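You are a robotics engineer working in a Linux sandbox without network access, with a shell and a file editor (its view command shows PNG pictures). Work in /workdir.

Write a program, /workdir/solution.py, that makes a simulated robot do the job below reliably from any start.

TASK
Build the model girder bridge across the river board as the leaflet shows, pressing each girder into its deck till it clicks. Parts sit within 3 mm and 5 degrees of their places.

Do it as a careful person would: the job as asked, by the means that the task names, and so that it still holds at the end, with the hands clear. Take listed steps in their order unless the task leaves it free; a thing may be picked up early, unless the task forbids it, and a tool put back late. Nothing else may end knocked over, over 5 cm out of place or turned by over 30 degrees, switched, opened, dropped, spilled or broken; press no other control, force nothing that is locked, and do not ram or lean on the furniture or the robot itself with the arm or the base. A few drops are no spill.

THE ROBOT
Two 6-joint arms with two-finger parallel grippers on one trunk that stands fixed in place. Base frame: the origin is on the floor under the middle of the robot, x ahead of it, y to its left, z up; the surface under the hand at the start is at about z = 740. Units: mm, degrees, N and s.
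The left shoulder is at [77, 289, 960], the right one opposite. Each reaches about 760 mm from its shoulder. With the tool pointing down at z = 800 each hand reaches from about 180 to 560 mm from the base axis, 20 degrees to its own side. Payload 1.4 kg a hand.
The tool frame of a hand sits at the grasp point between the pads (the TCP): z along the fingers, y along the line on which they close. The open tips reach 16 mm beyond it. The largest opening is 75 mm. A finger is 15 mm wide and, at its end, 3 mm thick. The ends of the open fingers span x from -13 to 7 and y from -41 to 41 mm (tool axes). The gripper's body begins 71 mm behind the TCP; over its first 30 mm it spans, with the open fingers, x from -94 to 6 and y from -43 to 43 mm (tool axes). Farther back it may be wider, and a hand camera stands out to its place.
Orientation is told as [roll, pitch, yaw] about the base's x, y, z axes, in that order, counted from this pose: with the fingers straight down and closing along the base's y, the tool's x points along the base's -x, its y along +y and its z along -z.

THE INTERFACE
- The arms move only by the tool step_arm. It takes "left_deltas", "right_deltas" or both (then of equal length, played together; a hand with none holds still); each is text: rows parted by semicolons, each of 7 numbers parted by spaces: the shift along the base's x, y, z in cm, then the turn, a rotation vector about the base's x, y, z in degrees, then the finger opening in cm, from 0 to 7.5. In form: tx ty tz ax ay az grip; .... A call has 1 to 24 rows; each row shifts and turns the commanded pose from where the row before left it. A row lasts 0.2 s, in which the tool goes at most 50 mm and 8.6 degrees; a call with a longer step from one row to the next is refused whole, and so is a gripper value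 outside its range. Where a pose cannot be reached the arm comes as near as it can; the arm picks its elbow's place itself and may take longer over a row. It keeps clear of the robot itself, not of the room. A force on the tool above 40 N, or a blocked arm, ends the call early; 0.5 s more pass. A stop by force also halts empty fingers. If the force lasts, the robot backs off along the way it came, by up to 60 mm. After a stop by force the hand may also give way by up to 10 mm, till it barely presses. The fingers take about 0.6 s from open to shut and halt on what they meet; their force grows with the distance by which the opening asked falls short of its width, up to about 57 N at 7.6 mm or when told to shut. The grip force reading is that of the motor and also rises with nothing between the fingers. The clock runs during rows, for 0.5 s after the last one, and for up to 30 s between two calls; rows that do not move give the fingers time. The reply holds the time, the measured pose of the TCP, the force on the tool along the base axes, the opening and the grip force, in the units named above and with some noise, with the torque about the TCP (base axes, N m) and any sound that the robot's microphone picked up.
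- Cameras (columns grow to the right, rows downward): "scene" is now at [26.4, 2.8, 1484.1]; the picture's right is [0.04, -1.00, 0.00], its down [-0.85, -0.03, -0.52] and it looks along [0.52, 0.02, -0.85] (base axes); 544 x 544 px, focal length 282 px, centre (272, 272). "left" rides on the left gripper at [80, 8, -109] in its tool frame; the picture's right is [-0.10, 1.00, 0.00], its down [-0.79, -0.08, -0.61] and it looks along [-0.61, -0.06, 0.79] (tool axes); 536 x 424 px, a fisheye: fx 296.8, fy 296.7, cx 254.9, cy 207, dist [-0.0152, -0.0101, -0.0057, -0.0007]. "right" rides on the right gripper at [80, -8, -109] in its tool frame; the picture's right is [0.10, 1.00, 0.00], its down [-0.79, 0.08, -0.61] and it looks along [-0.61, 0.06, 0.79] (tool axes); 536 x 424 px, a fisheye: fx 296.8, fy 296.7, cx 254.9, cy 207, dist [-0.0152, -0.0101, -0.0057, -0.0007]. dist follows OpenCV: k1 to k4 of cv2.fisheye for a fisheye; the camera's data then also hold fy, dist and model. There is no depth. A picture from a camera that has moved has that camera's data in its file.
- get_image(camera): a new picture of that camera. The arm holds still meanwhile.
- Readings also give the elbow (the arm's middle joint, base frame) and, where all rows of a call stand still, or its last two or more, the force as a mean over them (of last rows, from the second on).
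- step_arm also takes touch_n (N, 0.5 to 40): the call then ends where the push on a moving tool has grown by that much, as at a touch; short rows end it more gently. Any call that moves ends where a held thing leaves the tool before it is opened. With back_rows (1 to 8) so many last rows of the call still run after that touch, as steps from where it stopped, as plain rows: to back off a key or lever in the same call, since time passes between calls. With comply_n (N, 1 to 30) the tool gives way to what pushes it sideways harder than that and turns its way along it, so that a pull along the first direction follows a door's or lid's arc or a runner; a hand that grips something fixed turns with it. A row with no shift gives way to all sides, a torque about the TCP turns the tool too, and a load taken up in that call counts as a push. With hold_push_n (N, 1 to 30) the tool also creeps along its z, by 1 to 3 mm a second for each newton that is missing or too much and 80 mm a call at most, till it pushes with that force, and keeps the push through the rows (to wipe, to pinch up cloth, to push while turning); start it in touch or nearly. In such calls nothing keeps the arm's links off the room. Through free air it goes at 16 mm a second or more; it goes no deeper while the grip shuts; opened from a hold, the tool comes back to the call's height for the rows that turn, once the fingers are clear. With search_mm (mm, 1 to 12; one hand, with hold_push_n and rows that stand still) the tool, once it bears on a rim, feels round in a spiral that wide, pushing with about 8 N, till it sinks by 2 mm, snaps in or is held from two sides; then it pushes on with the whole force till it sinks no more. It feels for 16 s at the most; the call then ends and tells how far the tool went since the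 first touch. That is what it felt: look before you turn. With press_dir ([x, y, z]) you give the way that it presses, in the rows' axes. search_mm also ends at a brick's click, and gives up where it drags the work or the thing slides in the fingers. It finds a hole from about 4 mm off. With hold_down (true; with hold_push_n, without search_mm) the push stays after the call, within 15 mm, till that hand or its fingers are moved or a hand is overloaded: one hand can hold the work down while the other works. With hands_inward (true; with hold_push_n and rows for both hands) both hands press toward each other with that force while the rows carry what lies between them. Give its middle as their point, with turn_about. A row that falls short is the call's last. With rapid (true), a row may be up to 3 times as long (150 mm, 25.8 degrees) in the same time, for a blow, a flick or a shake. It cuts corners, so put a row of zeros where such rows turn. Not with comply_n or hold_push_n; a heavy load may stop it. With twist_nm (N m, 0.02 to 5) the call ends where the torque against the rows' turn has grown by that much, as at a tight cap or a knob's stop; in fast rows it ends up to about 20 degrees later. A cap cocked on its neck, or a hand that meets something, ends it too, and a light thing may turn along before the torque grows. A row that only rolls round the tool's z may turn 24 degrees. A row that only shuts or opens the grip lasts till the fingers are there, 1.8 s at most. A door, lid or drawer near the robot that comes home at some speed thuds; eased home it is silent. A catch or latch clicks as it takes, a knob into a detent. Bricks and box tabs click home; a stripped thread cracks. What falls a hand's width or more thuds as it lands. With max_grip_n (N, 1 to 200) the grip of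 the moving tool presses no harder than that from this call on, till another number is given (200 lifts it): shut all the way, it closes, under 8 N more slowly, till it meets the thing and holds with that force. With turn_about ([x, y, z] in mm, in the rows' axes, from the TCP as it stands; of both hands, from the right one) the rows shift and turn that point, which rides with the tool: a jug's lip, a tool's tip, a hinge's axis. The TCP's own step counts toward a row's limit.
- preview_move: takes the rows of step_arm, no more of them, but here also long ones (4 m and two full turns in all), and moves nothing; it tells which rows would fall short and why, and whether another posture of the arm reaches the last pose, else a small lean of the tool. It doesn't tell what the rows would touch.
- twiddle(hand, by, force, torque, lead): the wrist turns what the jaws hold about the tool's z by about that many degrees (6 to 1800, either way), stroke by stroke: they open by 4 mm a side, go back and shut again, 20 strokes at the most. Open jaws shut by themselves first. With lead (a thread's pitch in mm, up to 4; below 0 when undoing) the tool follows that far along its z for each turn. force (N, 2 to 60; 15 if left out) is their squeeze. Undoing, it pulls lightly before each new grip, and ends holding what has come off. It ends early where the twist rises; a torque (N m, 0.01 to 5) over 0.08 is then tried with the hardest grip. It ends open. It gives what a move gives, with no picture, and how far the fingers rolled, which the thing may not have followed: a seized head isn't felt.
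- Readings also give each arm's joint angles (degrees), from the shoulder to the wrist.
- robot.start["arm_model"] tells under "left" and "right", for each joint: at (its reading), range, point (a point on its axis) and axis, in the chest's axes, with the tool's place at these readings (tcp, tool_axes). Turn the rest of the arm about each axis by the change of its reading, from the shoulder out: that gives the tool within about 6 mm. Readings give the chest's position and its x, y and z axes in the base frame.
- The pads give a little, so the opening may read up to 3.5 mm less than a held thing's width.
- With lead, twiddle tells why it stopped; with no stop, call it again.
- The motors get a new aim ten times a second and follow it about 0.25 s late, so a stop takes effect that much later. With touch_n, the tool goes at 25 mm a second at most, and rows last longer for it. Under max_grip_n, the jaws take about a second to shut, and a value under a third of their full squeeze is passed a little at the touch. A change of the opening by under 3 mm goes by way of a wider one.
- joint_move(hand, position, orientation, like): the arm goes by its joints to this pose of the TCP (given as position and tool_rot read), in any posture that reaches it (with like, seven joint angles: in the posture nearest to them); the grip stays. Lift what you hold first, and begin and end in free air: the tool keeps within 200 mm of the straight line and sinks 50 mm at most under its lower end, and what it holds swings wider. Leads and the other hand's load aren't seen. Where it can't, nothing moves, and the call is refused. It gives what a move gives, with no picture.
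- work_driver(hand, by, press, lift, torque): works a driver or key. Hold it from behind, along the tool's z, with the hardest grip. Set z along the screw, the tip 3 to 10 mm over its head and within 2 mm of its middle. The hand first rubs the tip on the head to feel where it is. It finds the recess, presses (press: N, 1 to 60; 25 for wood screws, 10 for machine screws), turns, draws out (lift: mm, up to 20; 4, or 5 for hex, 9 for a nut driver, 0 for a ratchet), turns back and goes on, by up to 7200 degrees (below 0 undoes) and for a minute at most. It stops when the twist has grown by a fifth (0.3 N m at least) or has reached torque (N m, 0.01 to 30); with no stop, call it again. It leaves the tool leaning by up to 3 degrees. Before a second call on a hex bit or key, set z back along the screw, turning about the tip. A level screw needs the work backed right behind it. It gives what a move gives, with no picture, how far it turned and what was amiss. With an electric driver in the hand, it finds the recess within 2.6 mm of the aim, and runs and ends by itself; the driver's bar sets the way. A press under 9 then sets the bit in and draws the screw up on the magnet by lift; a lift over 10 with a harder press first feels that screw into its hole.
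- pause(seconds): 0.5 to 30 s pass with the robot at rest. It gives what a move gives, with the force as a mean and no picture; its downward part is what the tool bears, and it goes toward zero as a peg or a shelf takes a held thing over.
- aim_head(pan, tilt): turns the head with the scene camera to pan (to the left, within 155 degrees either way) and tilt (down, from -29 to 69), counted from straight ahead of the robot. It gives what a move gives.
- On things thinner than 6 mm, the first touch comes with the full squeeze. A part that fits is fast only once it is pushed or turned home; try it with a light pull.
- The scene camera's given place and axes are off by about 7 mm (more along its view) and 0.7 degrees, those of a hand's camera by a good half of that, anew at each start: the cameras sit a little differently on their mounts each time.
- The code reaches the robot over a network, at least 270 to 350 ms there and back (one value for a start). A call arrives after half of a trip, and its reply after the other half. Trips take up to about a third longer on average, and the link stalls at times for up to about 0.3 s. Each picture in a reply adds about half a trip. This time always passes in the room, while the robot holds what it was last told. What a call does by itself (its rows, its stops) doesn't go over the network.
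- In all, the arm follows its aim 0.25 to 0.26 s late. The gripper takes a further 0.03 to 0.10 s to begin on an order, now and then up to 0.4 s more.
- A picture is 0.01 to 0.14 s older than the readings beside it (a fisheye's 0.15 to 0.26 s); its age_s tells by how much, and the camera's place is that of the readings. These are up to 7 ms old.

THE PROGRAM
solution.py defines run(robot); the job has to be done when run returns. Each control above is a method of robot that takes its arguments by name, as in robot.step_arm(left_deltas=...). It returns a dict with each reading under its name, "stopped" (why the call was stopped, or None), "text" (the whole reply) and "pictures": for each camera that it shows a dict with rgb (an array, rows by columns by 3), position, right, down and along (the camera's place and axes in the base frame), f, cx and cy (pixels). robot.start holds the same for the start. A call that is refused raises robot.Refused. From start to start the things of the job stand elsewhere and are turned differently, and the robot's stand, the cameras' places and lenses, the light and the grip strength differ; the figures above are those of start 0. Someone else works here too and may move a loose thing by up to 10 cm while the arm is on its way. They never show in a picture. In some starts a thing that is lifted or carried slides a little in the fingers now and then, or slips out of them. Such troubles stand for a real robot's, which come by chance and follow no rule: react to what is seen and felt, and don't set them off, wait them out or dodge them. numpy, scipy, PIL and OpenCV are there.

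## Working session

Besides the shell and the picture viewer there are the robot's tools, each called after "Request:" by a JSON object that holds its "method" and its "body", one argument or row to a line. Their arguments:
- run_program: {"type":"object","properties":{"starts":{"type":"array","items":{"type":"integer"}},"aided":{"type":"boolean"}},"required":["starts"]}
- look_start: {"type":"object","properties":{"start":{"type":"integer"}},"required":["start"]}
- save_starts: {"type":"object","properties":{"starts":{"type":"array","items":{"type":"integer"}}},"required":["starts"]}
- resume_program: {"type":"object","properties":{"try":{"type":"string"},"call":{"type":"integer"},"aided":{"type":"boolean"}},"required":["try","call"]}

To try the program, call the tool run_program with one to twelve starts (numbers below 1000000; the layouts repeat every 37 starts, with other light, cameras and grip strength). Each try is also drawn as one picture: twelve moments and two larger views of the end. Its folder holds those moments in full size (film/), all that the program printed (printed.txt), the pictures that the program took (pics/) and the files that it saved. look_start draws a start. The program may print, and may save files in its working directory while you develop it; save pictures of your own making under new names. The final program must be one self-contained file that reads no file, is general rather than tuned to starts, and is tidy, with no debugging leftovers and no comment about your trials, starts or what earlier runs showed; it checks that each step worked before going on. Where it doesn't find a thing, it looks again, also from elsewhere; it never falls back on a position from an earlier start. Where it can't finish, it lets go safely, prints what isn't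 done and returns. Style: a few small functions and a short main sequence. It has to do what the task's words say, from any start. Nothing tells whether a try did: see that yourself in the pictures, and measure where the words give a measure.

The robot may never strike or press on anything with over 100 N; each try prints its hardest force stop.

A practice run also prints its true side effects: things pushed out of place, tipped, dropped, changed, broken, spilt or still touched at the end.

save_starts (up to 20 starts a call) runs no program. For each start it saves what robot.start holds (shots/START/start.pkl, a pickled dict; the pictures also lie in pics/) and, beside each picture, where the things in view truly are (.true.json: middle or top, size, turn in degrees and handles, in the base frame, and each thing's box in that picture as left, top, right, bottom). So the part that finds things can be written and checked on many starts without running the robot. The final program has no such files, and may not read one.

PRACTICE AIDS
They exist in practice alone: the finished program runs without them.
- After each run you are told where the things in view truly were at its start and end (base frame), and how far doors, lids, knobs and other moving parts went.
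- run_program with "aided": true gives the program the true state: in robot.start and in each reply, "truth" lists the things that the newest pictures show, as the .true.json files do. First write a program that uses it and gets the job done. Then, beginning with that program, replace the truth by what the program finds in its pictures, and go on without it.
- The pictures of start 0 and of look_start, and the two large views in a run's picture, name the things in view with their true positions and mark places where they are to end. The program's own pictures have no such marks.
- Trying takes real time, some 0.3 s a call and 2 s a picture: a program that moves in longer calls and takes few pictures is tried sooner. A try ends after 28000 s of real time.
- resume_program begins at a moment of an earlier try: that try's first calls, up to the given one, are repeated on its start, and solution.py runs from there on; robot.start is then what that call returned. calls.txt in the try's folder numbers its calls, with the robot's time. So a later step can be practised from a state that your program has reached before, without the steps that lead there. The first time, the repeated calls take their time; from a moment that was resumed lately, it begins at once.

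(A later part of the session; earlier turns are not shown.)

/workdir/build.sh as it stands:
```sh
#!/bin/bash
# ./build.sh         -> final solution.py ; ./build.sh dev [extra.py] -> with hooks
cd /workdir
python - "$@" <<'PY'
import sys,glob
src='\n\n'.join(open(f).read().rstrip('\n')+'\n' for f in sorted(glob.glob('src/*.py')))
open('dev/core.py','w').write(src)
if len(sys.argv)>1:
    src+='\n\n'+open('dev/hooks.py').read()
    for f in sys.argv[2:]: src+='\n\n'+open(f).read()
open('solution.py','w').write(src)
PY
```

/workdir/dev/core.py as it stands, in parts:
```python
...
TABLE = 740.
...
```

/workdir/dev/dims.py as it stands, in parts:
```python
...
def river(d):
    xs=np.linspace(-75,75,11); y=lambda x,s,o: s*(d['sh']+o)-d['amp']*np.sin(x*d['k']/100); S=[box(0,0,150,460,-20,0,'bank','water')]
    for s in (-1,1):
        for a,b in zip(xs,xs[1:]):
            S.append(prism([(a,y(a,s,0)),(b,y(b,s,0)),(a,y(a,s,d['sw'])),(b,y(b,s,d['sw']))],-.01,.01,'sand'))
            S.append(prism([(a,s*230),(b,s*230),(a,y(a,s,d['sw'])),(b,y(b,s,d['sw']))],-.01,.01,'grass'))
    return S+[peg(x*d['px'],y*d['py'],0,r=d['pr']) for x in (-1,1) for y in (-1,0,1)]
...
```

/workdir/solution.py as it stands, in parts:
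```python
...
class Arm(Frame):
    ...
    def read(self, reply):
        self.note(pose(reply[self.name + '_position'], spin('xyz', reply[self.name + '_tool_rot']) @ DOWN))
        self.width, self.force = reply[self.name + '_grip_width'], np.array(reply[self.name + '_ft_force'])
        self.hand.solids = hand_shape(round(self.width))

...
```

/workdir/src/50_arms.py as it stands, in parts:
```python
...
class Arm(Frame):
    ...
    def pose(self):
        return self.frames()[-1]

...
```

```bash
cd /workdir && cat src/65_seeing.py src/70_plan.py
```

```text
# ---------------------------------------------------------------- looking and finding

SIGHT = np.array([-.36, 0, .93])


def look(arm):
    picture = arm.robot.get_image(camera=arm.name)['pictures'][arm.name]
    arm.camera.loosen((.03, .03, .03, .01, .01, .01))
    return View(picture, arm.camera, arm.hand.solids[:10])


def effort(arm, tools):
    """The cost of hand poses that can also be left upward and backward. It grows toward the joints' limits."""
    margin = np.min([arm.margin(each) for each in (tools, raised(tools, 22), backed(tools, 50))], 0)
    return np.where(margin > 0, 8 * np.exp(-np.abs(margin) / 7), np.inf)


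def parked(arm):
    return norm(arm.pose()[:3, 3] - (270, 440 * arm.side, 975)) < 30


def park(arm):
    if not parked(arm):
        arm.swing(flat(270, 440 * arm.side, 975, 35 * arm.side) @ pose(turn=DOWN))


def make_way(site, arm):
    for other in site.arms:
        if other is not arm and not other.held:
            park(other)


def gaze(site, arm, point, way, lean=0, turn=0):
    """A view of a point from a given distance, with the hand as near to the wished lean and turn as it can be."""
    make_way(site, arm)
    heading = np.degrees(np.arctan2(*(point - arm.foot[:3, 3])[1::-1]))
    leans, turns, ways = grid(range(-30, 60, 10), range(-90, 91, 15), way * np.array([1, 1.2, 1.5])).T
    tools = pose(point, spin('yz', np.c_[-leans, heading + turns]) @ DOWN) @ pose(-arm.bracket[:3, 3] - np.outer(ways, SIGHT))
    cost = effort(arm, tools) + np.abs(leans - lean) / 10 + np.abs(turns - turn) / 20 + 10 * ways / way
    cost += 30 - clearance(hand_points(tools, 75), site.obstacles()) + np.maximum(860 - tools[:, 2, 3], 0)
    if cost.min() == np.inf:
        raise Trouble('a place is out of sight')
    arm.swing(tools[cost.argmin()])
    return look(arm)


def guesses(site, view, part, middle, radius, rests):
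    """The likeliest places of a part near a point, by the colours that its faces would cover."""
    shapes = [(inv(part.pose()) @ body.pose(), body.solids) for body in part.group()]
    faces = [(carry(local, points), normals @ local[:3, :3].T, paint)
             for local, solids in shapes for points, normals, paint in [face_points(solids, 400 // len(shapes))]]
    points, normals, paint = map(np.concatenate, zip(*faces))
    odds = view.odds([body for body in site.bodies() if body not in part.group() + [site.river]])

    def places(tries):
        return pose(np.c_[tries[:, :2], np.zeros(len(tries))], spin('z', tries[:, 2:3])) @ rests[tries[:, 3].astype(int)]

    def best(tries, count, blur):
        evidence = np.log(.1 + cv2.GaussianBlur(odds, (0, 0), blur))
        seen = (inv(view.place) @ places(tries)).astype(np.float32)
        spots = points.astype(np.float32) @ seen[:, :3, :3].mT + seen[:, None, :3, 3]
        facing = -(normals.astype(np.float32) @ seen[:, :3, :3].mT * spots).sum(-1) / norm(spots, axis=-1) ** 3
        score = (np.maximum(facing, 0) * evidence[(*view.index(view.pixels(spots)), paint)]).sum(1)
        tries, kept = tries[np.argsort(-score)], []
        while len(tries) and len(kept) < count:
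            kept.append(tries[0])
            tries = tries[(np.abs(tries - tries[0]) > (15, 15, 25, .5)).any(1)]
        return np.array(kept)

    offsets = np.linspace(-radius, radius, int(radius / 8) + 2)
    tries = grid(middle[0] + offsets, middle[1] + offsets, range(-80, 360 // len(part.kind.turns) - 80, 20), range(len(rests)))
    for count, spread in (40, 6), (20, 3), (12, 1.5):
        tries = best(tries, count, spread / 2)
        tries = np.vstack([tries] + [tries + RANDOM.normal(size=tries.shape) * (spread, spread, spread, 0) for _ in range(40)])
    return places(best(tries, 6, .7))


def choose(site, view, part, options, least):
    """Fits a part to a view from each of the options (place, spread, trust) and keeps the best fit, if there is one."""
    before, best, state = site.state(), 0, site.state()
    for place, spread, trust in options:
        if place is None:
            part.loosen(spread)
        else:
            part.attach(None, spread, place)
        merit = trust * site.match(view, part.group(), least)
        if merit > best and (place is None or clearance(carry(part.pose(), part.points), site.obstacles(part)) > -8):
            best, state = merit, site.state()
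        site.restore(before)
    site.restore(state)
    return bool(best > 0)


def stays(part):
    """The options that a part is where it was, or has slid on its support or between the pads."""
    normal = np.abs(part.local[1 if isinstance(part.parent, Arm) else 2, :3])
    spread = np.r_[1.1 - normal, .1 + normal]
    return [(None, .1 * spread, 1), (None, 2 * spread, .9)] + [(None, 7 * spread, .8)] * (not part.seated)


def see(site, view, part):
    """Brings the place of a part up to date. Tells whether it is about where it was thought to be."""
    return choose(site, view, part, stays(part), .3 if part.parent else .4)


def find(site, view, part, middle, radius):
    """Looks for a part all over a region of a view. Tells whether it was found."""
    board = part in (site.river, site.rack)
    heights = [part.kind.level] + [TABLE + 20] * (site.river.known and not board and
                                                  norm(site.river.pose()[:2, 3] - middle[:2]) < 240)
    rests = np.array([raised(rest, height) for rest in part.kind.rests for height in heights])
    spread = (4, 4, .5, .1, .1, 2) if board else [4] * 6
    options = [(place, spread, .8) for place in guesses(site, view, part, middle, radius, rests)]
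    return choose(site, view, part, options + stays(part) * part.known, .42)


def middle_of(part):
    return carry(part.pose(), part.points.mean(0))


def gaze_at(site, part):
    middle = middle_of(part)
    view = gaze(site, site.arm_at(middle[1]), middle, 150 + np.ptp(part.points[:, 1]) / 2, 15)
    see(site, view, site.river)
    return view


def search(site, parts):
    """Looks for the unknown ones among the parts, ever farther from where they should be, and each find again from near."""
    missing = [part for part in parts if not part.known]
    spots = grid(range(260, 660, 95), range(-540, 620, 105))
    spots = missing and spots[np.argsort(norm(spots - middle_of(missing[0])[:2], axis=1))[:24]].tolist()
    for spot in spots:
        view = gaze(site, site.arm_at(spot[1]), np.r_[spot, TABLE + 10], 320)
        see(site, view, site.river)
        for part in missing:
            part.known = find(site, view, part, np.array(spot), 170)
        for part in [part for part in missing if part.known]:
            view, part.known = gaze_at(site, part), False
            part.known = find(site, view, part, middle_of(part), 90)
        missing = [part for part in missing if not part.known]
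        if not missing:
            return
    if missing:
        raise Trouble(f'the {missing[0].name} was not found')
# ---------------------------------------------------------------- planning

def hold_costs(site, part, places):
    """The cost of holding a part, for each arm, each of the places and each grasp."""
    tools = places[:, None] @ part.kind.grasps
    costs = np.array([effort(arm, tools) for arm in site.arms])
    able = costs.min(0) < np.inf
    openings = np.broadcast_to(part.kind.openings, able.shape)[able]
    for way in 0, 40:
        room = clearance(hand_points(backed(tools[able], way), openings), site.obstacles(part))
        costs[:, able] += np.where(room > 0, 5 * np.exp(-np.abs(room) / 4), np.inf)
    return costs


def meeting_costs(site, part, places):
    """The same for a handover, where each wrist should keep to its own side."""
    wrists = backed(places[:, None] @ part.kind.grasps, 170)[..., 1, 3]
    return hold_costs(site, part, places) + [np.maximum(90 - arm.side * wrists, 0) / 8 for arm in site.arms]


class Route:
    """The best ways to bring a part to its seat: straight, by a rest on the water, or from hand to hand.

    For each arm and grasp, `options` has the cost of the remaining way by each stop, and `onward` the least of them.
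    """

    def __init__(self, site, part, base, seat):
        kind, river = part.kind, site.river.pose()
        seats = np.array([seat @ flat(0, 0, 0, turn) for turn in kind.turns])
        rests = np.array([flat(-20, y, 20, yaw) for y, yaw in grid((-90, 90), range(0, 360, 30))])[:24 * (kind.name in MASONRY)]
        turns = grid((0, -90, 90), range(0, 360, 30))
        meetings = pose((max(river[0, 3] - 150, 340), 0, 890), spin('yz', turns)) @ pose(-part.points.mean(0))
        self.stops = [(what, place) for what, places in (('seat', seats), ('rest', rests), ('meeting', meetings)) for place in places]
        seat = hold_costs(site, part, base.pose() @ seats) + np.where(kind.firm, 0, np.inf)
        rest = hold_costs(site, part, river @ rests)
        meeting = meeting_costs(site, part, meetings) + np.abs(turns[:, :1]) / 30
        self.onward = seat.min(1) + kind.costs
        for _ in range(2):
            retake = (rest + self.onward[:, None]).min((0, 2))[:, None]
            takeover = [[(kind.clash[:, cost < np.inf] + cost[cost < np.inf]).min(1, initial=np.inf) for cost in costs]
                        for costs in (meeting + self.onward[:, None])[::-1]]
            self.options = np.hstack([seat, rest + retake + 10, meeting + takeover + 12])
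            self.onward = self.options.min(1) + kind.costs
```

```bash
cd /workdir && cat src/80_skills.py src/90_job.py; cat dev/hooks.py
```

```text
# ---------------------------------------------------------------- taking and placing

def check(site, arm, *parts, wary=False):
    """Takes a picture and brings the places of the parts up to date. If wary, it also looks round for loose ones."""
    if arm.held and not arm.grips(arm.held):
        raise Trouble(f'the {arm.held.name} slipped out of the fingers')
    view = look(arm)
    for part in parts:
        before = part.pose()
        if wary and not part.parent:
            find(site, view, part, middle_of(part), 110)
        if not see(site, view, part) or (norm(gap(before, part.pose())[:3]) > 20 and not isinstance(part.parent, Arm)):
            raise Trouble(f'the {part.name} is not where it was')


def pinch(site, arm, part, grasp):
    """Guides the open hand onto a part by eye, and shuts it."""
    kind, part.grasp = part.kind, grasp
    make_way(site, arm)
    arm.opening = kind.openings[grasp]
    arm.swing(backed(part.pose() @ kind.grasps[grasp], 50))
    check(site, arm, *[site.rack] * (part.parent is site.rack), part, wary=True)
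    for way in 22, 0:
        arm.move(backed(part.pose() @ kind.grasps[grasp], way))
        check(site, arm, part)
    arm.move(part.pose() @ kind.grasps[grasp])
    arm.grip(0)
    if not arm.grips(part):
        raise Trouble(f'the fingers missed the {part.name}')


def let_go(arm):
    """Opens the hand and draws it back."""
    arm.relax()
    arm.grip(arm.width + 16)
    arm.held = None
    arm.slide(backed(arm.pose(), 55))


def pick(site, part, costs):
    """Takes a part from where it lies, or from the other hand, with the cheapest arm and grasp."""
    if costs.min() == np.inf:
        raise Trouble(f'the {part.name} cannot be reached')
    side, grasp = np.unravel_index(costs.argmin(), costs.shape)
    arm, giver = site.arms[side], part.parent
    print('  take', part.name, side, grasp, costs.min().round(1), *part.kind.grasps[grasp][:3, 1:].T)
    pinch(site, arm, part, grasp)
    part.attach(arm, 1.5)
    arm.held = part
    if isinstance(giver, Arm):
        let_go(giver)
        park(giver)
    else:
        arm.slide(raised(arm.pose(), part.kind.lift))
    check(site, arm, part)


def press(site, arm, part, tool):
    for force in 3, 6, 9, 12, 16, 20:
        text = arm.go(arm.joints_for(tool) + arm.strain(part.pose()[:3, 3], (0, 0, -force)), pace=5)
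        print('   press', force, gap(tool, arm.pose()), arm.rest - arm.joints, arm.force)


def set_down(site, arm, part, base, place, depth):
    """Lowers a held part onto a place on a base, guided by eye, and lets go when it is down."""
    def tool(height):
        return base.pose() @ raised(place, height) @ inv(part.local)

    def miss():
        return gap(place, inv(base.pose()) @ part.pose())

    watched = dict.fromkeys([part, site.river, base])
    make_way(site, arm)
    arm.swing(tool(depth + part.kind.lift))
    check(site, arm, *watched, wary=True)
    for _ in range(8):
        arm.slide(tool(depth + 9))
        check(site, arm, *watched)
        for height in 6, 3.5, 1.5:
            arm.move(tool(depth + height), 99)
        print('   hover', miss())
        arm.go(arm.joints_for(tool(-4)), pace=3)
        check(site, arm, *watched)
        print('   down', miss(), arm.rest - arm.joints, arm.force)
        if miss()[2] < (2.5 if part.name != 'girder' else 6.5):
            break
        arm.relax()
    else:
        raise Trouble(f'the {part.name} does not go onto its place')
    if part.name == 'girder':
        press(site, arm, part, tool(0))
        check(site, arm, *watched)
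        print('   pressed', miss())
    part.attach(site.river, 1)
    let_go(arm)
    check(site, arm, site.river, part)
    print('   left', miss())
    if norm(miss()[:3]) > 3 or norm(miss()[3:]) > 3:
        raise Trouble(f'the {part.name} does not sit right')


def install(site, name, base, seat):
    """Brings the handiest part of a kind to a seat on a base."""
    parts = [part for part in site.parts[name] if not part.seated]
    search(site, parts)
    route = Route(site, parts[0], base, seat)
    part = min(parts, key=lambda part: -1 if isinstance(part.parent, Arm) else
               (hold_costs(site, part, part.pose()[None])[:, 0] + route.onward).min())
    site.part = part
    while not part.seated:
        arm = part.parent
        if not isinstance(arm, Arm):
            pick(site, part, hold_costs(site, part, part.pose()[None])[:, 0] + route.onward)
            continue
        side = site.arms.index(arm)
        what, place = route.stops[route.options[side, :, part.grasp].argmin()]
        print('  route', what, route.options[side, :, part.grasp].min())
        if what == 'seat':
            set_down(site, arm, part, base, place, part.kind.depth)
            part.attach(site.river, .2, inv(site.river.pose()) @ base.pose() @ place)
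            part.seated = True
        elif what == 'rest':
            set_down(site, arm, part, site.river, place, 0)
            part.attach(None, 1)
        else:
            make_way(site, arm)
            arm.swing(place @ inv(part.local))
            check(site, arm, part)
            costs = meeting_costs(site, part, part.pose()[None])[:, 0] + route.onward + part.kind.clash[part.grasp]
            costs[side] = np.inf
            pick(site, part, costs)
    return part


def recover(site):
    """Brings the hands clear after a mishap, and marks the part in work as lost unless a hand still holds it."""
    part = site.part
    for arm in site.arms:
        if arm.held and arm.grips(part):
            arm.relax()
            arm.slide(raised(arm.pose(), 30))
        elif not parked(arm):
            let_go(arm)
    if part.parent is site.rack:
        site.rack.known = False
        search(site, [site.rack])
        if see(site, gaze_at(site, part), part):
            return
    if not any(arm.held for arm in site.arms):
        part.attach(None, 0)
        part.known = False


def build(site, jobs):
    """Does the jobs of one step of the leaflet, trying again after mishaps. Gives the parts in the jobs' order."""
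    placed, waiting = {}, list(range(len(jobs)))
    for _ in range(len(jobs) + 10):
        try:
            placed[waiting[0]] = install(site, *jobs[waiting[0]])
            waiting.pop(0)
        except Trouble as trouble:
            print(f'Trying again: {trouble}.')
            recover(site)
            if not any(arm.held for arm in site.arms):
                waiting.append(waiting.pop(0))
        if not waiting:
            return [placed[number] for number in range(len(jobs))]
    raise Trouble(f'the {jobs[waiting[0]][0]} could not be put in place')
# ---------------------------------------------------------------- the job

def get_bearings(site):
    """Measures where each camera sits on its hand, finds the river board, and learns each arm's errors from it."""
    for arm in site.arms:
        site.match(View(site.robot.start['pictures'][arm.name], arm.camera), [arm.hand], .2)
    for arm in site.arms:
        park(arm)
    for pan, tilt in (0, 55), (15, 50), (-15, 60):
        site.robot.aim_head(pan=pan, tilt=tilt)
        picture = site.robot.get_image(camera='scene')['pictures']['scene']
        site.head.parent.local = camera_pose(picture)
        site.river.known = find(site, View(picture, site.head), site.river, (550, 0), 200)
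        if site.river.known:
            break
    else:
        raise Trouble('the river board was not found')
    site.leaflet.local = pose(site.river.pose()[:3, 3])
    for arm in site.arms:
        for y, way, lean, turn in (40, 330, 10, 0), (150, 220, 10, -50), (150, 220, 10, 50), (90, 200, 40, 0):
            see(site, gaze(site, arm, carry(site.river.pose(), (0, y * arm.side, 20)), way, lean, turn), site.river)
    site.home = site.river.pose()


def survey(site):
    """Finds all loose parts, starting on the side of the river board where the kit keeps their kind."""
    for x, girder in zip((-75, -25, 25, 75), site.parts['girder']):
        girder.attach(site.rack, (.5, 2, .3, .2, 1.5, .3), flat(x, 0, 7))
        girder.known = True
    for names, x, y in (['rack'], -100, -370), (['deck', 'bracing'], -200, 0), (MASONRY, -130, 370):
        parts = [part for name in names for part in site.parts[name]]
        for part in parts:
            part.local = site.home @ pose((x, y, 0))
        search(site, parts)


def draw_river(site):
    """Draws the river board by a peg to where the hands can work on the bridge."""
    river = site.part = site.river
    goal = max(550, site.home[0, 3] - 70)
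    if river.pose()[0, 3] < goal + 10:
        return
    places = np.array([river.pose(), pose((goal - river.pose()[0, 3], 0, 0)) @ river.pose()])
    costs = hold_costs(site, river, places[:1])[:, 0] + [effort(arm, places[1] @ river.kind.grasps) for arm in site.arms]
    costs += 5 * np.abs(river.kind.grasps[:, 0, 1]) + 3 * river.kind.grasps[:, 2, 2]
    side, grasp = np.unravel_index(costs.argmin(), costs.shape)
    arm = site.arms[side]
    print('  pull', side, costs.min(), *river.kind.grasps[grasp][:3, 1:].T)
    pinch(site, arm, river, grasp)
    start = arm.pose()
    for _ in range(16):
        before, left = arm.pose(), river.pose()[0, 3] - goal
        if left < 3:
            break
        arm.reach(pose((before[0, 3] - start[0, 3] - min(left, 12), 0, 0)) @ start)
        river.local = pose(gap(before, arm.pose())[:3] * (1, 1, 0)) @ river.local
        check(site, arm, river)
        print('   pulled', river.pose()[:3, 3], yaw_of(river.pose()), arm.rest - arm.joints, arm.force, arm.width)
    let_go(arm)


def run(robot):
    site = Site(robot)
    get_bearings(site)
    draw_river(site)
    survey(site)
    river = site.river
    build(site, [('abutment', river, flat(0, -182.6, 20, 180)), ('abutment', river, flat(0, 182.6, 20)), ('footing', river, flat(0, 0, 20))])
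    build(site, [('pier', river, flat(0, 0, 40))])
    decks = build(site, [('deck', river, flat(0, 92.2 * sign, 76)) for sign in SIGNS])
    for x in 23.5, -23.5:
        build(site, [('girder', deck, flat(x * np.sign(deck.local[0, 0]), 0, 2)) for deck in decks])
    build(site, [('bracing', deck, flat(0, 0, 75)) for deck in decks])
    for arm in site.arms:
        park(arm)
# ================= dev hooks
import pickle as _pk, time as _time, os as _os
np.set_printoptions(precision=2,suppress=True,linewidth=200,formatter={'float':lambda v:('%.1f'%v).replace('-0.0','0').replace('.0','')})
class D: truth={}; calls=0; n=0; views=[]; t=0; view=None; cheat=False; site=None; t0=_time.process_time(); log=[]; draw=True
NAMES={'river board':'river board','rack':'girder board','abutment':'stone abutment','footing':'pointed pier footing','pier':'stone pier','deck':'bridge deck','girder':'lattice girder','bracing':'top bracing'}
_logf=open('log.txt','w'); _print=print
def print(*a,**k): _print(*a,**k,file=_logf,flush=True)
class Spy:
    def __init__(s,robot): s.r=robot; s.start=robot.start; s.Refused=robot.Refused
    def __getattr__(s,name):
        def call(**k):
            r=getattr(s.r,name)(**k); D.calls+=1; D.t=r.get('t',D.t)
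            if r.get('truth'): D.truth=r['truth']
            if r.get('stopped'): print('   STOP',D.calls,r['stopped'])
            extra=[l for l in r['text'].split('\n') if not l.startswith(('t:','left_','right_','chest','head','taken','left joints','right joints'))]
            if extra: print('   TEXT',D.calls,extra)
            return r
        return call
def true_poses(name):
    out=[]
    for t in D.truth:
        if t['name']==NAMES[name]:
            out.append(flat(*t['centre'][:2],t['foot_top_z'][0],t['yaw']+90))
    return out
def overlay(view):
    site=D.site; im=cv2.resize(np.clip(view.lens['rgb']*min(2.,200/np.percentile(view.lens['rgb'],95)),0,255).astype('u1'),None,fx=2,fy=2,interpolation=cv2.INTER_CUBIC)
    for pts,col in getattr(view,'marks',[]):
        for u,v in pts:
            cv2.circle(im,(int((u*2+.5)*8),int((v*2+.5)*8)),7,col,-1,cv2.LINE_AA,3)
    cv2.putText(im,'%d %s'%(view.no,getattr(view,'said','')),(5,im.shape[0]-8),0,.6,(255,255,0),2)
    cv2.imwrite('o%03d.jpg'%view.no,im[...,::-1],[1,85])
_vinit=View.__init__
def _init(s,picture,camera,covers=()):
    _vinit(s,picture,camera,covers); s.no=D.calls; s.marks=[]; s.said=''
    if not D.calls: s.no=900+D.n; D.n+=1
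    s.rec=dict(no=s.no,picture=picture,place=s.place,local=camera.local,tint=camera.tint,truth=D.truth,fits=[],arm=getattr(camera.parent,'name',None),joints=getattr(camera.parent,'joints',None),width=getattr(camera.parent,'width',None))
    D.views.append(s.rec)
View.__init__=_init
_match=World.match
def _m(s,view,bodies,least=.4):
    q=_match(s,view,bodies,least); D.log.append('%.2f/%d'%(s.support.mean(),q)); return q
World.match=_m
def terr(part):
    P=part.pose(); best=None
    for t in D.truth:
        if t['name']==NAMES[part.name]:
            c=carry(P,np.mean([np.min([s.low for s in part.solids],0),np.max([s.high for s in part.solids],0)],0)); d=c-t['centre']
            if best is None or norm(d)<norm(best[:3]): best=np.r_[d,(yaw_of(P)-t['yaw'])%180-90].round(1)
    return best
_choose=choose
def choose(site,view,b,options,least):
    D.log=[]; before=inv(view.camera.pose())@b.pose(); C=view.camera.pose()
    ok=_choose(site,view,b,options,least); view.place=view.camera.pose(); after=inv(view.place)@b.pose()
    print('  #%d %s %s %s d%s err%s'%(view.no,b.name,'ok' if ok else 'NO',' '.join(D.log),gap(C@before,C@after).round(1),terr(b) if ok else ''))
    bodies=b.group(); view.rec['place']=view.place; view.rec['fits'].append((b.name,ok,[(x.name,x.pose()) for x in bodies])); view.rec['bodies']=[(x.name,x.pose()) for x in dict.fromkeys(site.bodies()+[b]*ok)]
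    if D.draw:
        for x in bodies if ok or b.known else []: view.marks.append((view.project(view.outline(x,list(dict.fromkeys(site.bodies()+bodies)))[0]),(0,255,0) if ok else (255,0,255)))
        view.said+=' %s%s'%(b.name[:5],'' if ok else '?'); overlay(view)
    return ok
_move=Arm.move
def _mv(s,tool,*a,**k):
    c=D.calls; r=_move(s,tool,*a,**k); print('  move',s.name,D.calls,'calls',D.calls-c,'miss',gap(s.pose(),tool).round(1)); return r
Arm.move=_mv
_swing=Arm.swing
def _sw(s,tool,*a,**k):
    r=_swing(s,tool,*a,**k); print('  swing',s.name,D.calls,'at',tool[:3,3],'miss',gap(s.pose(),tool),'q',s.joints.round(0)); return r
Arm.swing=_sw
_sinit=Site.__init__
def _si(s,robot): _sinit(s,robot); D.site=s
Site.__init__=_si
def checkpoint(tag):
    s=D.site; idx={id(f):i for i,f in enumerate(s.frames)}
    enc=lambda v:('frame',idx[id(v)]) if isinstance(v,Frame) else v
    keys=('parent','local','known','tint','held','joints','rest','opening','width','grasp','seated')
    _pk.dump((D.calls,s.cov,s.home,[{k:enc(getattr(f,k)) for k in keys if hasattr(f,k)} for f in s.frames]),open('ck_%s.pkl'%tag,'wb'))
    print('== checkpoint',tag,'call',D.calls,'t',D.t,'cpu %.0f'%(_time.process_time()-D.t0))
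def resume(robot,path):
    keep=robot.start; robot.start=_pk.load(open(_os.path.dirname(path)+'/start.pkl','rb')); s=Site(robot); robot.start=keep
    D.calls,s.cov,s.home,fr=_pk.load(open(path,'rb'))
    for f,d in zip(s.frames,fr):
        for k,v in d.items(): setattr(f,k,s.frames[v[1]] if isinstance(v,tuple) and v[0]=='frame' else v)
    for a in s.arms: a.hand.solids=hand_shape(round(a.width))
    return s
_run=run
def run(robot):
    robot=Spy(robot); _pk.dump(robot.start,open('start.pkl','wb'))
    try: (globals().get('trial') or _run)(robot)
    finally:
        _pk.dump(D.views,open('views.pkl','wb')); _print('calls',D.calls,'t',D.t,'cpu %.0f'%(_time.process_time()-D.t0))
        if D.site:
            for a in D.site.arms: print(a.name,gap(a.foot,a.parent.pose()),a.local,gap(a.bracket,a.camera.local))

_install=install
def install(site,name,base,seat):
    print('== install',name,seat[:3,3],'call',D.calls,'t',D.t,'cpu %.0f'%(_time.process_time()-D.t0)); return _install(site,name,base,seat)
```

```bash
cd /workdir; cat dev/tr.py; cat dev/tp.py; ls runs shots dev; cat dev/m.py
```

```text
from tp import *
for n in (1,24,26,9):
    site,th=site_of(n); site.river.local[0,3]=max(550,site.river.local[0,3]-70); used={k:list(v) for k,v in site.parts.items()}; out=''
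    for name,seat in SEATS:
        t=time.time(); ps=used[name]; r=Route(site,ps[0],site.river,seat)
        cs=[hold_costs(site,p,p.pose()[None])[:,0]+r.onward for p in ps]; k=int(np.argmin([c.min() for c in cs])); p=ps.pop(k); a,g=np.unravel_index(cs[k].argmin(),cs[k].shape)
        out+=' %s %.0f%s%s(%.0fs)'%(name[:3],cs[k].min(),'RL'[a],r.stops[r.options[a,:,g].argmin()][0][0],time.time()-t); p.attach(site.river,0,seat); p.known=True
    print(n,out)
from core import *
import pickle,json,time,sys
np.set_printoptions(precision=1,suppress=True,linewidth=200)
NAMES={'river board':'river board','rack':'girder board','abutment':'stone abutment','footing':'pointed pier footing','pier':'stone pier','deck':'bridge deck','girder':'lattice girder','bracing':'top bracing'}
def truth(s):
    th={}
    for c in ['scene','left','right']:
        for t in json.load(open(f'/workdir/shots/{s}/pics/000_{c}.true.json'))['things']: th[(t['name'],tuple(t['centre']))]=t
    return list(th.values())
class Fake:
    def __init__(s,n): s.start=pickle.load(open(f'/workdir/shots/{n}/start.pkl','rb'))
import core
KIT=kit(); core.kit=lambda:KIT
def site_of(n):
    site=Site(Fake(n)); th=truth(n)
    for name,parts in site.parts.items():
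        for p,t in zip(parts,[t for t in th if t['name']==NAMES[name]]):
            p.local=flat(*t['centre'][:2],max(t['foot_top_z'][0],740),(t['yaw']+180)%180-90); p.known=True
    site.leaflet.local=pose(site.river.pose()[:3,3]); return site,th
SEATS=[('abutment',flat(0,182.6,20)),('abutment',flat(0,-182.6,20,180)),('footing',flat(0,0,20)),('pier',flat(0,0,40)),('deck',flat(0,92.4,76)),('deck',flat(0,-92.4,76)),
 ('girder',flat(23.6,92.4,78)),('girder',flat(23.6,-92.4,78)),('girder',flat(-23.6,92.4,78)),('girder',flat(-23.6,-92.4,78)),('bracing',flat(0,92.4,151)),('bracing',flat(0,-92.4,151))]
if __name__=='__main__':
  for n in range(37):
    site,th=site_of(n); R=site.river.local.copy(); db=[t for t in th if t['name']=='deck board']
    gapv=(R[0,3]-75-230*abs(np.sin(np.radians(yaw_of(R))))*.9-(db[0]['centre'][0]+80)) if db else -1
    line='%2d river %s yaw %3.0f gap %3.0f |'%(n,R[:2,3].round(),yaw_of(R),gapv)
    for x in (R[0,3],590,570,550):
        if x>R[0,3]: continue
        site.river.local=R.copy(); site.river.local[0,3]=x; out=[]
        for p in sum(site.parts.values(),[]): p.known=p is site.river
        used={k:list(v) for k,v in site.parts.items()}
        for name,seat in SEATS:
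            p=used[name].pop(); seats=np.array([seat@flat(0,0,0,t) for t in p.kind.turns])
            c=hold_costs(site,p,site.river.pose()@seats)+np.where(p.kind.firm,0,np.inf)+p.kind.costs
            out.append(c.min()); p.attach(site.river,0,seat); p.known=True
        out=np.array(out); line+=' %d:%s'%(x,'%.0f'%out.max() if out.max()<99 else 'X'+''.join('aAfpdDgGhHbB'[i] for i in np.flatnonzero(out>99)))
    print(line)
dev:
D9.pkl
T9.pkl
T9b.pkl
cal.py
cal2.py
cal3.py
cal4.py
col.pkl
col.py
core.py
d2.py
d3.py
d4.py
dim2.py
dims.py
edge.py
exlib.py
f1.py
f2.py
f3.py
f4.py
f5.py
f6.py
fing.py
hooks.py
kin.py
kin0.py
lay.py
left.pkl
m.py
mont.py
off.py
reach.py
right.pkl
riv.npy
t1.py
t2.py
t3.py
t4.py
tb.py
tf.py
tp.py
tr.py
vis0.py
vis1.py

runs:
002_start1
004_start4
005_start4
006_start0
007_start5
008_start5
009_start18
010_start18
011_start18
012_start1
012_start13
012_start17
012_start24
012_start27
012_start3
012_start30
012_start9
013_start18
014_start18
015_start18
016_start18
017_start18
018_start18

shots:
0
1
10
11
12
13
14
15
16
17
18
19
2
20
21
22
23
24
25
26
27
28
29
3
30
31
32
33
34
35
36
37
38
39
4
5
6
7
8
9
import sys,cv2,numpy as np,glob
a=sys.argv[1].split('.'); run=glob.glob('/workdir/runs/%03d_start%s'%(int(a[0]),a[1] if len(a)>1 else '*'))[0]; ns=[int(a) for a in sys.argv[2:]]
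cols=1 if len(ns)==1 else 2 if len(ns)<=4 else 3
w={1:1072,2:800,3:600}[cols]; h=w*424//536
ims=[cv2.resize(cv2.imread('%s/o%03d.jpg'%(run,n)),(w,h),interpolation=cv2.INTER_AREA) for n in ns]
while len(ims)%cols: ims.append(ims[0]*0)
cv2.imwrite('/workdir/v/a.png',np.vstack([np.hstack(ims[i:i+cols]) for i in range(0,len(ims),cols)]))
```

View /workdir/start0/pics/000_scene.png

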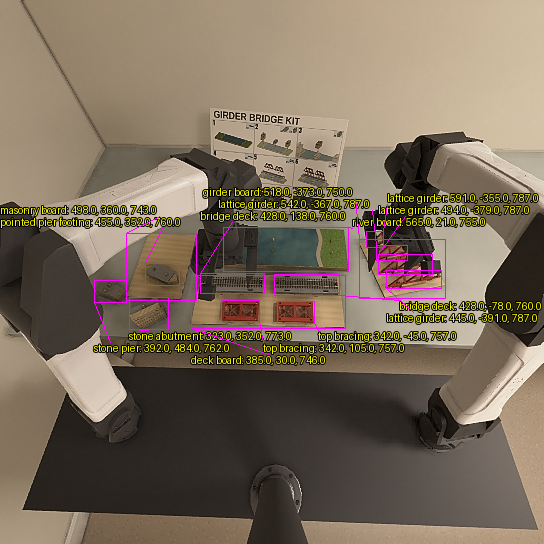

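```bash
cd /workdir && ./build.sh dev && python -c "import ast;ast.parse(open('solution.py').read())"
```

```text
(no output)
```

Request:
{"method": "run_program", "body": {
  "starts": [4,0],
  "aided": true
}}

```text
start 4: the program crashed; ended at 70 s after 27 calls; force stops 0; side effects: none; picture: runs/019_start4/film.png
truly, at the start (base frame, mm): river board middle [452.0, -23.0, 755.0], turned -89.0 degrees; stone abutment middle [409.0, 295.0, 779.0], turned 103.0 degrees; stone abutment middle [573.0, 371.0, 773.0], turned 29.0 degrees; pointed pier footing middle [221.0, 416.0, 759.0], turned -136.0 degrees; stone pier middle [320.0, 427.0, 766.0], turned 11.0 degrees; top bracing middle [197.0, -94.0, 757.0], turned -91.0 degrees; top bracing middle [198.0, 56.0, 757.0], turned -91.0 degrees; bridge deck middle [282.0, -127.0, 760.0], turned -91.0 degrees; bridge deck middle [284.0, 89.0, 760.0], turned -91.0 degrees; lattice girder middle [301.0, -378.0, 787.0], turned -92.0 degrees; lattice girder middle [351.0, -380.0, 787.0], turned -92.0 degrees; lattice girder middle [400.0, -382.0, 787.0], turned -92.0 degrees; lattice girder middle [450.0, -384.0, 787.0], turned -92.0 degrees; masonry board middle [345.0, 320.0, 743.0], turned -90.0 degrees; girder board middle [376.0, -381.0, 750.0], turned -92.0 degrees; deck board middle [240.0, -19.0, 746.0], turned -91.0 degrees
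truly, at the end (base frame, mm): river board middle [452.0, -23.0, 755.0], turned -89.0 degrees; stone abutment middle [409.0, 295.0, 779.0], turned 103.0 degrees; stone abutment middle [573.0, 371.0, 773.0], turned 29.0 degrees; pointed pier footing middle [221.0, 416.0, 759.0], turned -136.0 degrees; stone pier middle [320.0, 427.0, 766.0], turned 11.0 degrees; top bracing middle [197.0, -94.0, 757.0], turned -91.0 degrees; top bracing middle [198.0, 56.0, 757.0], turned -91.0 degrees; bridge deck middle [282.0, -127.0, 760.0], turned -91.0 degrees; bridge deck middle [284.0, 89.0, 760.0], turned -91.0 degrees; lattice girder middle [301.0, -378.0, 787.0], turned -92.0 degrees; lattice girder middle [351.0, -380.0, 787.0], turned -92.0 degrees; lattice girder middle [400.0, -382.0, 787.0], turned -92.0 degrees; lattice girder middle [450.0, -384.0, 787.0], turned -92.0 degrees; deck board middle [240.0, -19.0, 746.0], turned -91.0 degrees; masonry board middle [345.0, 320.0, 743.0], turned -90.0 degrees; girder board middle [376.0, -381.0, 750.0], turned -92.0 degrees
calls 27 t 69.6 cpu 9
Traceback (most recent call last):
  File "solution.py", line 1380, in run
    try: (globals().get('trial') or _run)(robot)
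         ~~~~~~~~~~~~~~~~~~~~~~~~~~~~~~~~^^^^^^^
  File "solution.py", line 1282, in run
    survey(site)
    ~~~~~~^^^^^^
  File "solution.py", line 1250, in survey
    search(site, parts)
    ~~~~~~^^^^^^^^^^^^^
  File "solution.py", line 991, in search
    part.known = find(site, view, part, np.array(spot), 170)
                 ~~~~^^^^^^^^^^^^^^^^^^^^^^^^^^^^^^^^^^^^^^^
  File "solution.py", line 963, in find
    heights = [part.kind.level] + [TABLE + 20] * (site.river.known and not board and
                                  ~~~~~~~~~~~~~^~~~~~~~~~~~~~~~~~~~~~~~~~~~~~~~~~~~~
TypeError: can't multiply sequence by non-int of type 'numpy.bool'

start 0: the program crashed; ended at 102 s after 48 calls; force stops 0; side effects: none; picture: runs/019_start0/film.png
truly, at the start (base frame, mm): river board middle [565.0, 21.0, 755.0], turned -91.0 degrees; stone abutment middle [323.0, 352.0, 773.0], turned -149.0 degrees; stone abutment middle [625.0, 528.0, 773.0], turned 63.0 degrees; pointed pier footing middle [455.0, 352.0, 760.0], turned -24.0 degrees; stone pier middle [392.0, 484.0, 762.0], turned 162.0 degrees; top bracing middle [342.0, -45.0, 757.0], turned -90.0 degrees; top bracing middle [342.0, 105.0, 757.0], turned -90.0 degrees; bridge deck middle [428.0, -78.0, 760.0], turned -90.0 degrees; bridge deck middle [428.0, 138.0, 760.0], turned -90.0 degrees; lattice girder middle [445.0, -391.0, 787.0], turned -76.0 degrees; lattice girder middle [494.0, -379.0, 787.0], turned -76.0 degrees; lattice girder middle [542.0, -367.0, 787.0], turned -76.0 degrees; lattice girder middle [591.0, -355.0, 787.0], turned -76.0 degrees; deck board middle [385.0, 30.0, 746.0], turned -90.0 degrees; girder board middle [518.0, -373.0, 750.0], turned -76.0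 degrees; masonry board middle [498.0, 360.0, 743.0], turned -92.0 degrees
truly, at the end (base frame, mm): river board middle [545.0, 24.0, 755.0], turned -91.0 degrees; stone abutment middle [323.0, 352.0, 773.0], turned -149.0 degrees; stone abutment middle [625.0, 528.0, 773.0], turned 63.0 degrees; pointed pier footing middle [455.0, 352.0, 760.0], turned -24.0 degrees; stone pier middle [392.0, 484.0, 762.0], turned 162.0 degrees; top bracing middle [342.0, -45.0, 757.0], turned -90.0 degrees; top bracing middle [342.0, 105.0, 757.0], turned -90.0 degrees; bridge deck middle [428.0, -78.0, 760.0], turned -90.0 degrees; bridge deck middle [428.0, 138.0, 760.0], turned -90.0 degrees; lattice girder middle [445.0, -391.0, 787.0], turned -76.0 degrees; lattice girder middle [494.0, -379.0, 787.0], turned -76.0 degrees; lattice girder middle [542.0, -367.0, 787.0], turned -76.0 degrees; lattice girder middle [591.0, -355.0, 787.0], turned -76.0 degrees; deck board middle [385.0, 30.0, 746.0], turned -90.0 degrees; masonry board middle [498.0, 360.0, 743.0], turned -92.0 degrees; girder board middle [518.0, -373.0, 750.0], turned -76.0 degrees
calls 48 t 101.2 cpu 14
Traceback (most recent call last):
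  File "solution.py", line 1380, in run
    try: (globals().get('trial') or _run)(robot)
         ~~~~~~~~~~~~~~~~~~~~~~~~~~~~~~~~^^^^^^^
  File "solution.py", line 1282, in run
    survey(site)
    ~~~~~~^^^^^^
  File "solution.py", line 1250, in survey
    search(site, parts)
    ~~~~~~^^^^^^^^^^^^^
  File "solution.py", line 991, in search
    part.known = find(site, view, part, np.array(spot), 170)
                 ~~~~^^^^^^^^^^^^^^^^^^^^^^^^^^^^^^^^^^^^^^^
  File "solution.py", line 963, in find
    heights = [part.kind.level] + [TABLE + 20] * (site.river.known and not board and
                                  ~~~~~~~~~~~~~^~~~~~~~~~~~~~~~~~~~~~~~~~~~~~~~~~~~~
TypeError: can't multiply sequence by non-int of type 'numpy.bool'
```

```bash
cd /workdir && python - <<'E'
import re
s=open('src/65_seeing.py').read()
s=s.replace("""    heights = [part.kind.level] + [TABLE + 20] * (site.river.known and not board and
                                                  norm(site.river.pose()[:2, 3] - middle[:2]) < 240)
""","""    by_water = not board and norm(site.river.pose()[:2, 3] - middle[:2]) < 240
    heights = (part.kind.level, TABLE + 20) if by_water else (part.kind.level,)
""")
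open('src/65_seeing.py','w').write(s)
E
./build.sh dev; grep -v '  move\|swing' runs/019_start0/log.txt | cut -c1-200
```

```text
  #4 river board ok 0.79/176 0.79/176 0.79/174 0.79/178 0.79/174 0.79/177 d[563.2 20.6 743.2 -0.1 0.5 -0.1] err[13.3 2.6 0.7 1.1]
  #6 river board ok 0.76/371 0.76/370 0.76/370 d[-3.7 10.3 9.6 0.3 -2.6 0.1] err[9.2 1.1 0.7 0.9]
  #8 river board ok 0.80/377 0.80/379 0.80/378 d[-3.4 -5.4 -2 0 0.5 -0.4] err[7.5 0.6 0.7 0.7]
  #10 river board ok 0.73/324 0.73/326 0.73/325 d[-3.9 -1.9 -4.1 -0.2 -0.1 0.1] err[6.7 2.2 0.7 0]
  #12 river board ok 0.80/473 0.80/474 0.80/474 d[-0.1 3.8 1.3 0.1 -0.2 -0.1] err[6 2.1 0.7 -0.1]
  #15 river board ok 0.82/440 0.82/440 0.82/440 d[-2.5 -2.6 -2 1.2 0.1 -0.7] err[6.7 1.4 0.7 -0.2]
  #17 river board ok 0.75/339 0.75/340 0.75/340 d[-3.6 2.4 -2.4 0.1 0.1 -0.2] err[5.4 1.4 0.7 0.1]
  #19 river board ok 0.81/382 0.81/382 0.81/382 d[-1.1 1.3 -0.2 0.3 0.1 0] err[5.4 1.3 0.7 0.2]
  #21 river board ok 0.80/486 0.80/486 0.80/486 d[0.4 -1.1 0.8 -0.1 -0.2 0.1] err[5.1 1.7 0.8 0.2]
  pull 1 -2.541364382458388 [0 1 0] [0.5 0 -0.9] [-27.7 0 38.4]
  #23 river board ok 0.79/485 0.79/486 0.79/487 0.30/-156 0.79/486 0.57/191 0.79/485 0.79/484 0.79/485 d[0.7 0 2.5 -0.2 -0.3 0.3] err[5.3 1.8 0.8 0.1]
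  #23 river board ok 0.79/511 0.79/511 0.79/511 d[0 0 0 0 0 0] err[5.3 1.8 0.8 0.1]
  #25 river board ok 0.77/449 0.77/449 0.77/449 d[1.1 1.6 0.7 0 -0.1 0.1] err[5.2 1.9 0.8 0.1]
  #27 river board ok 0.75/389 0.75/388 0.75/389 d[0.5 -0.4 1 0 -0.1 -0.1] err[5.1 1.9 0.8 0.1]
  #33 river board ok 0.74/367 0.74/367 0.74/367 d[0.3 -0.9 2 -0.1 0 -0.3] err[3.2 -0.7 0.8 0]
   pulled [568.2 20.3 740.1] -1.0065516392801936 [-0.3 -0.5 0.6 2.2 0.2 -0.5] [9.4 -4.8 -0.6] 5.4
  #35 river board ok 0.75/372 0.75/372 0.75/371 d[-0.2 0 0.4 0 0.1 -0.3] err[3.5 -1.7 0.8 -0.1]
   pulled [559.5 21.4 740.1] -1.1315057124994863 [-0.3 -0.6 0.3 3.3 -0.4 -0.2] [8.8 -3.4 0.2] 5.4
  #37 river board ok 0.70/320 0.70/320 0.70/321 d[-0.4 -0.1 0 0 0 -0.2] err[3.6 -1.2 0.8 -0.2]
   pulled [549.6 22.8 740.1] -1.205019280251813 [-0.2 -0.6 0.2 3.2 -0.7 0.1] [7.5 -3.7 -0.1] 5.4
  #44 river board ok 0.66/171 0.67/171 0.67/171 d[-1 -2.9 -6 -0.9 0.2 0.4] err[4.8 -1 0.8 0]
  #44 rack ok 0.62/164 0.12/-281 0.06/-207 0.11/-206 0.08/-244 0.10/-264 d[60 -29.6 0.4 -0.1 -0.1 14.6] err[6.6 -2.5 0.3 -0.3]
  #46 river board ok 0.65/144 0.65/148 0.66/149 d[1.2 -3.1 -1.3 0 0.2 -0.3] err[4.5 -1.2 0.8 -0.1]
  #46 rack ok 0.63/250 0.07/-401 0.08/-321 0.04/-326 0.09/-372 0.63/249 d[-0.3 0.1 1 -0.4 0.3 180] err[1.4 0.1 0.5 -0.7]
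  #48 river board ok 0.71/260 0.72/261 0.72/261 d[0 5.4 1.6 0.3 -0.1 0.2] err[2.4 1.1 0.7 -0.5]
right [11.3 0.2 1.5 0.1 -0.8 -0.1] [-0.4 0.7 1.1 1.5 1.1 1.3 -0.1 -0.1 0 0.2 0 0.1 0 0.2 -0.1 0.4 0.1 0] [-1.8 4.2 3.1 -0.3 -0.7 -0.4]
left [-0.4 4.1 -4.9 0.1 -0.1 0.2] [0.5 -0.8 0.5 -0.1 -1 -0.7 0 0 0 0 0 0 0 0.1 -0.2 0.2 0 0] [-3.1 1.1 -2.3 0.2 -0.2 0]
```

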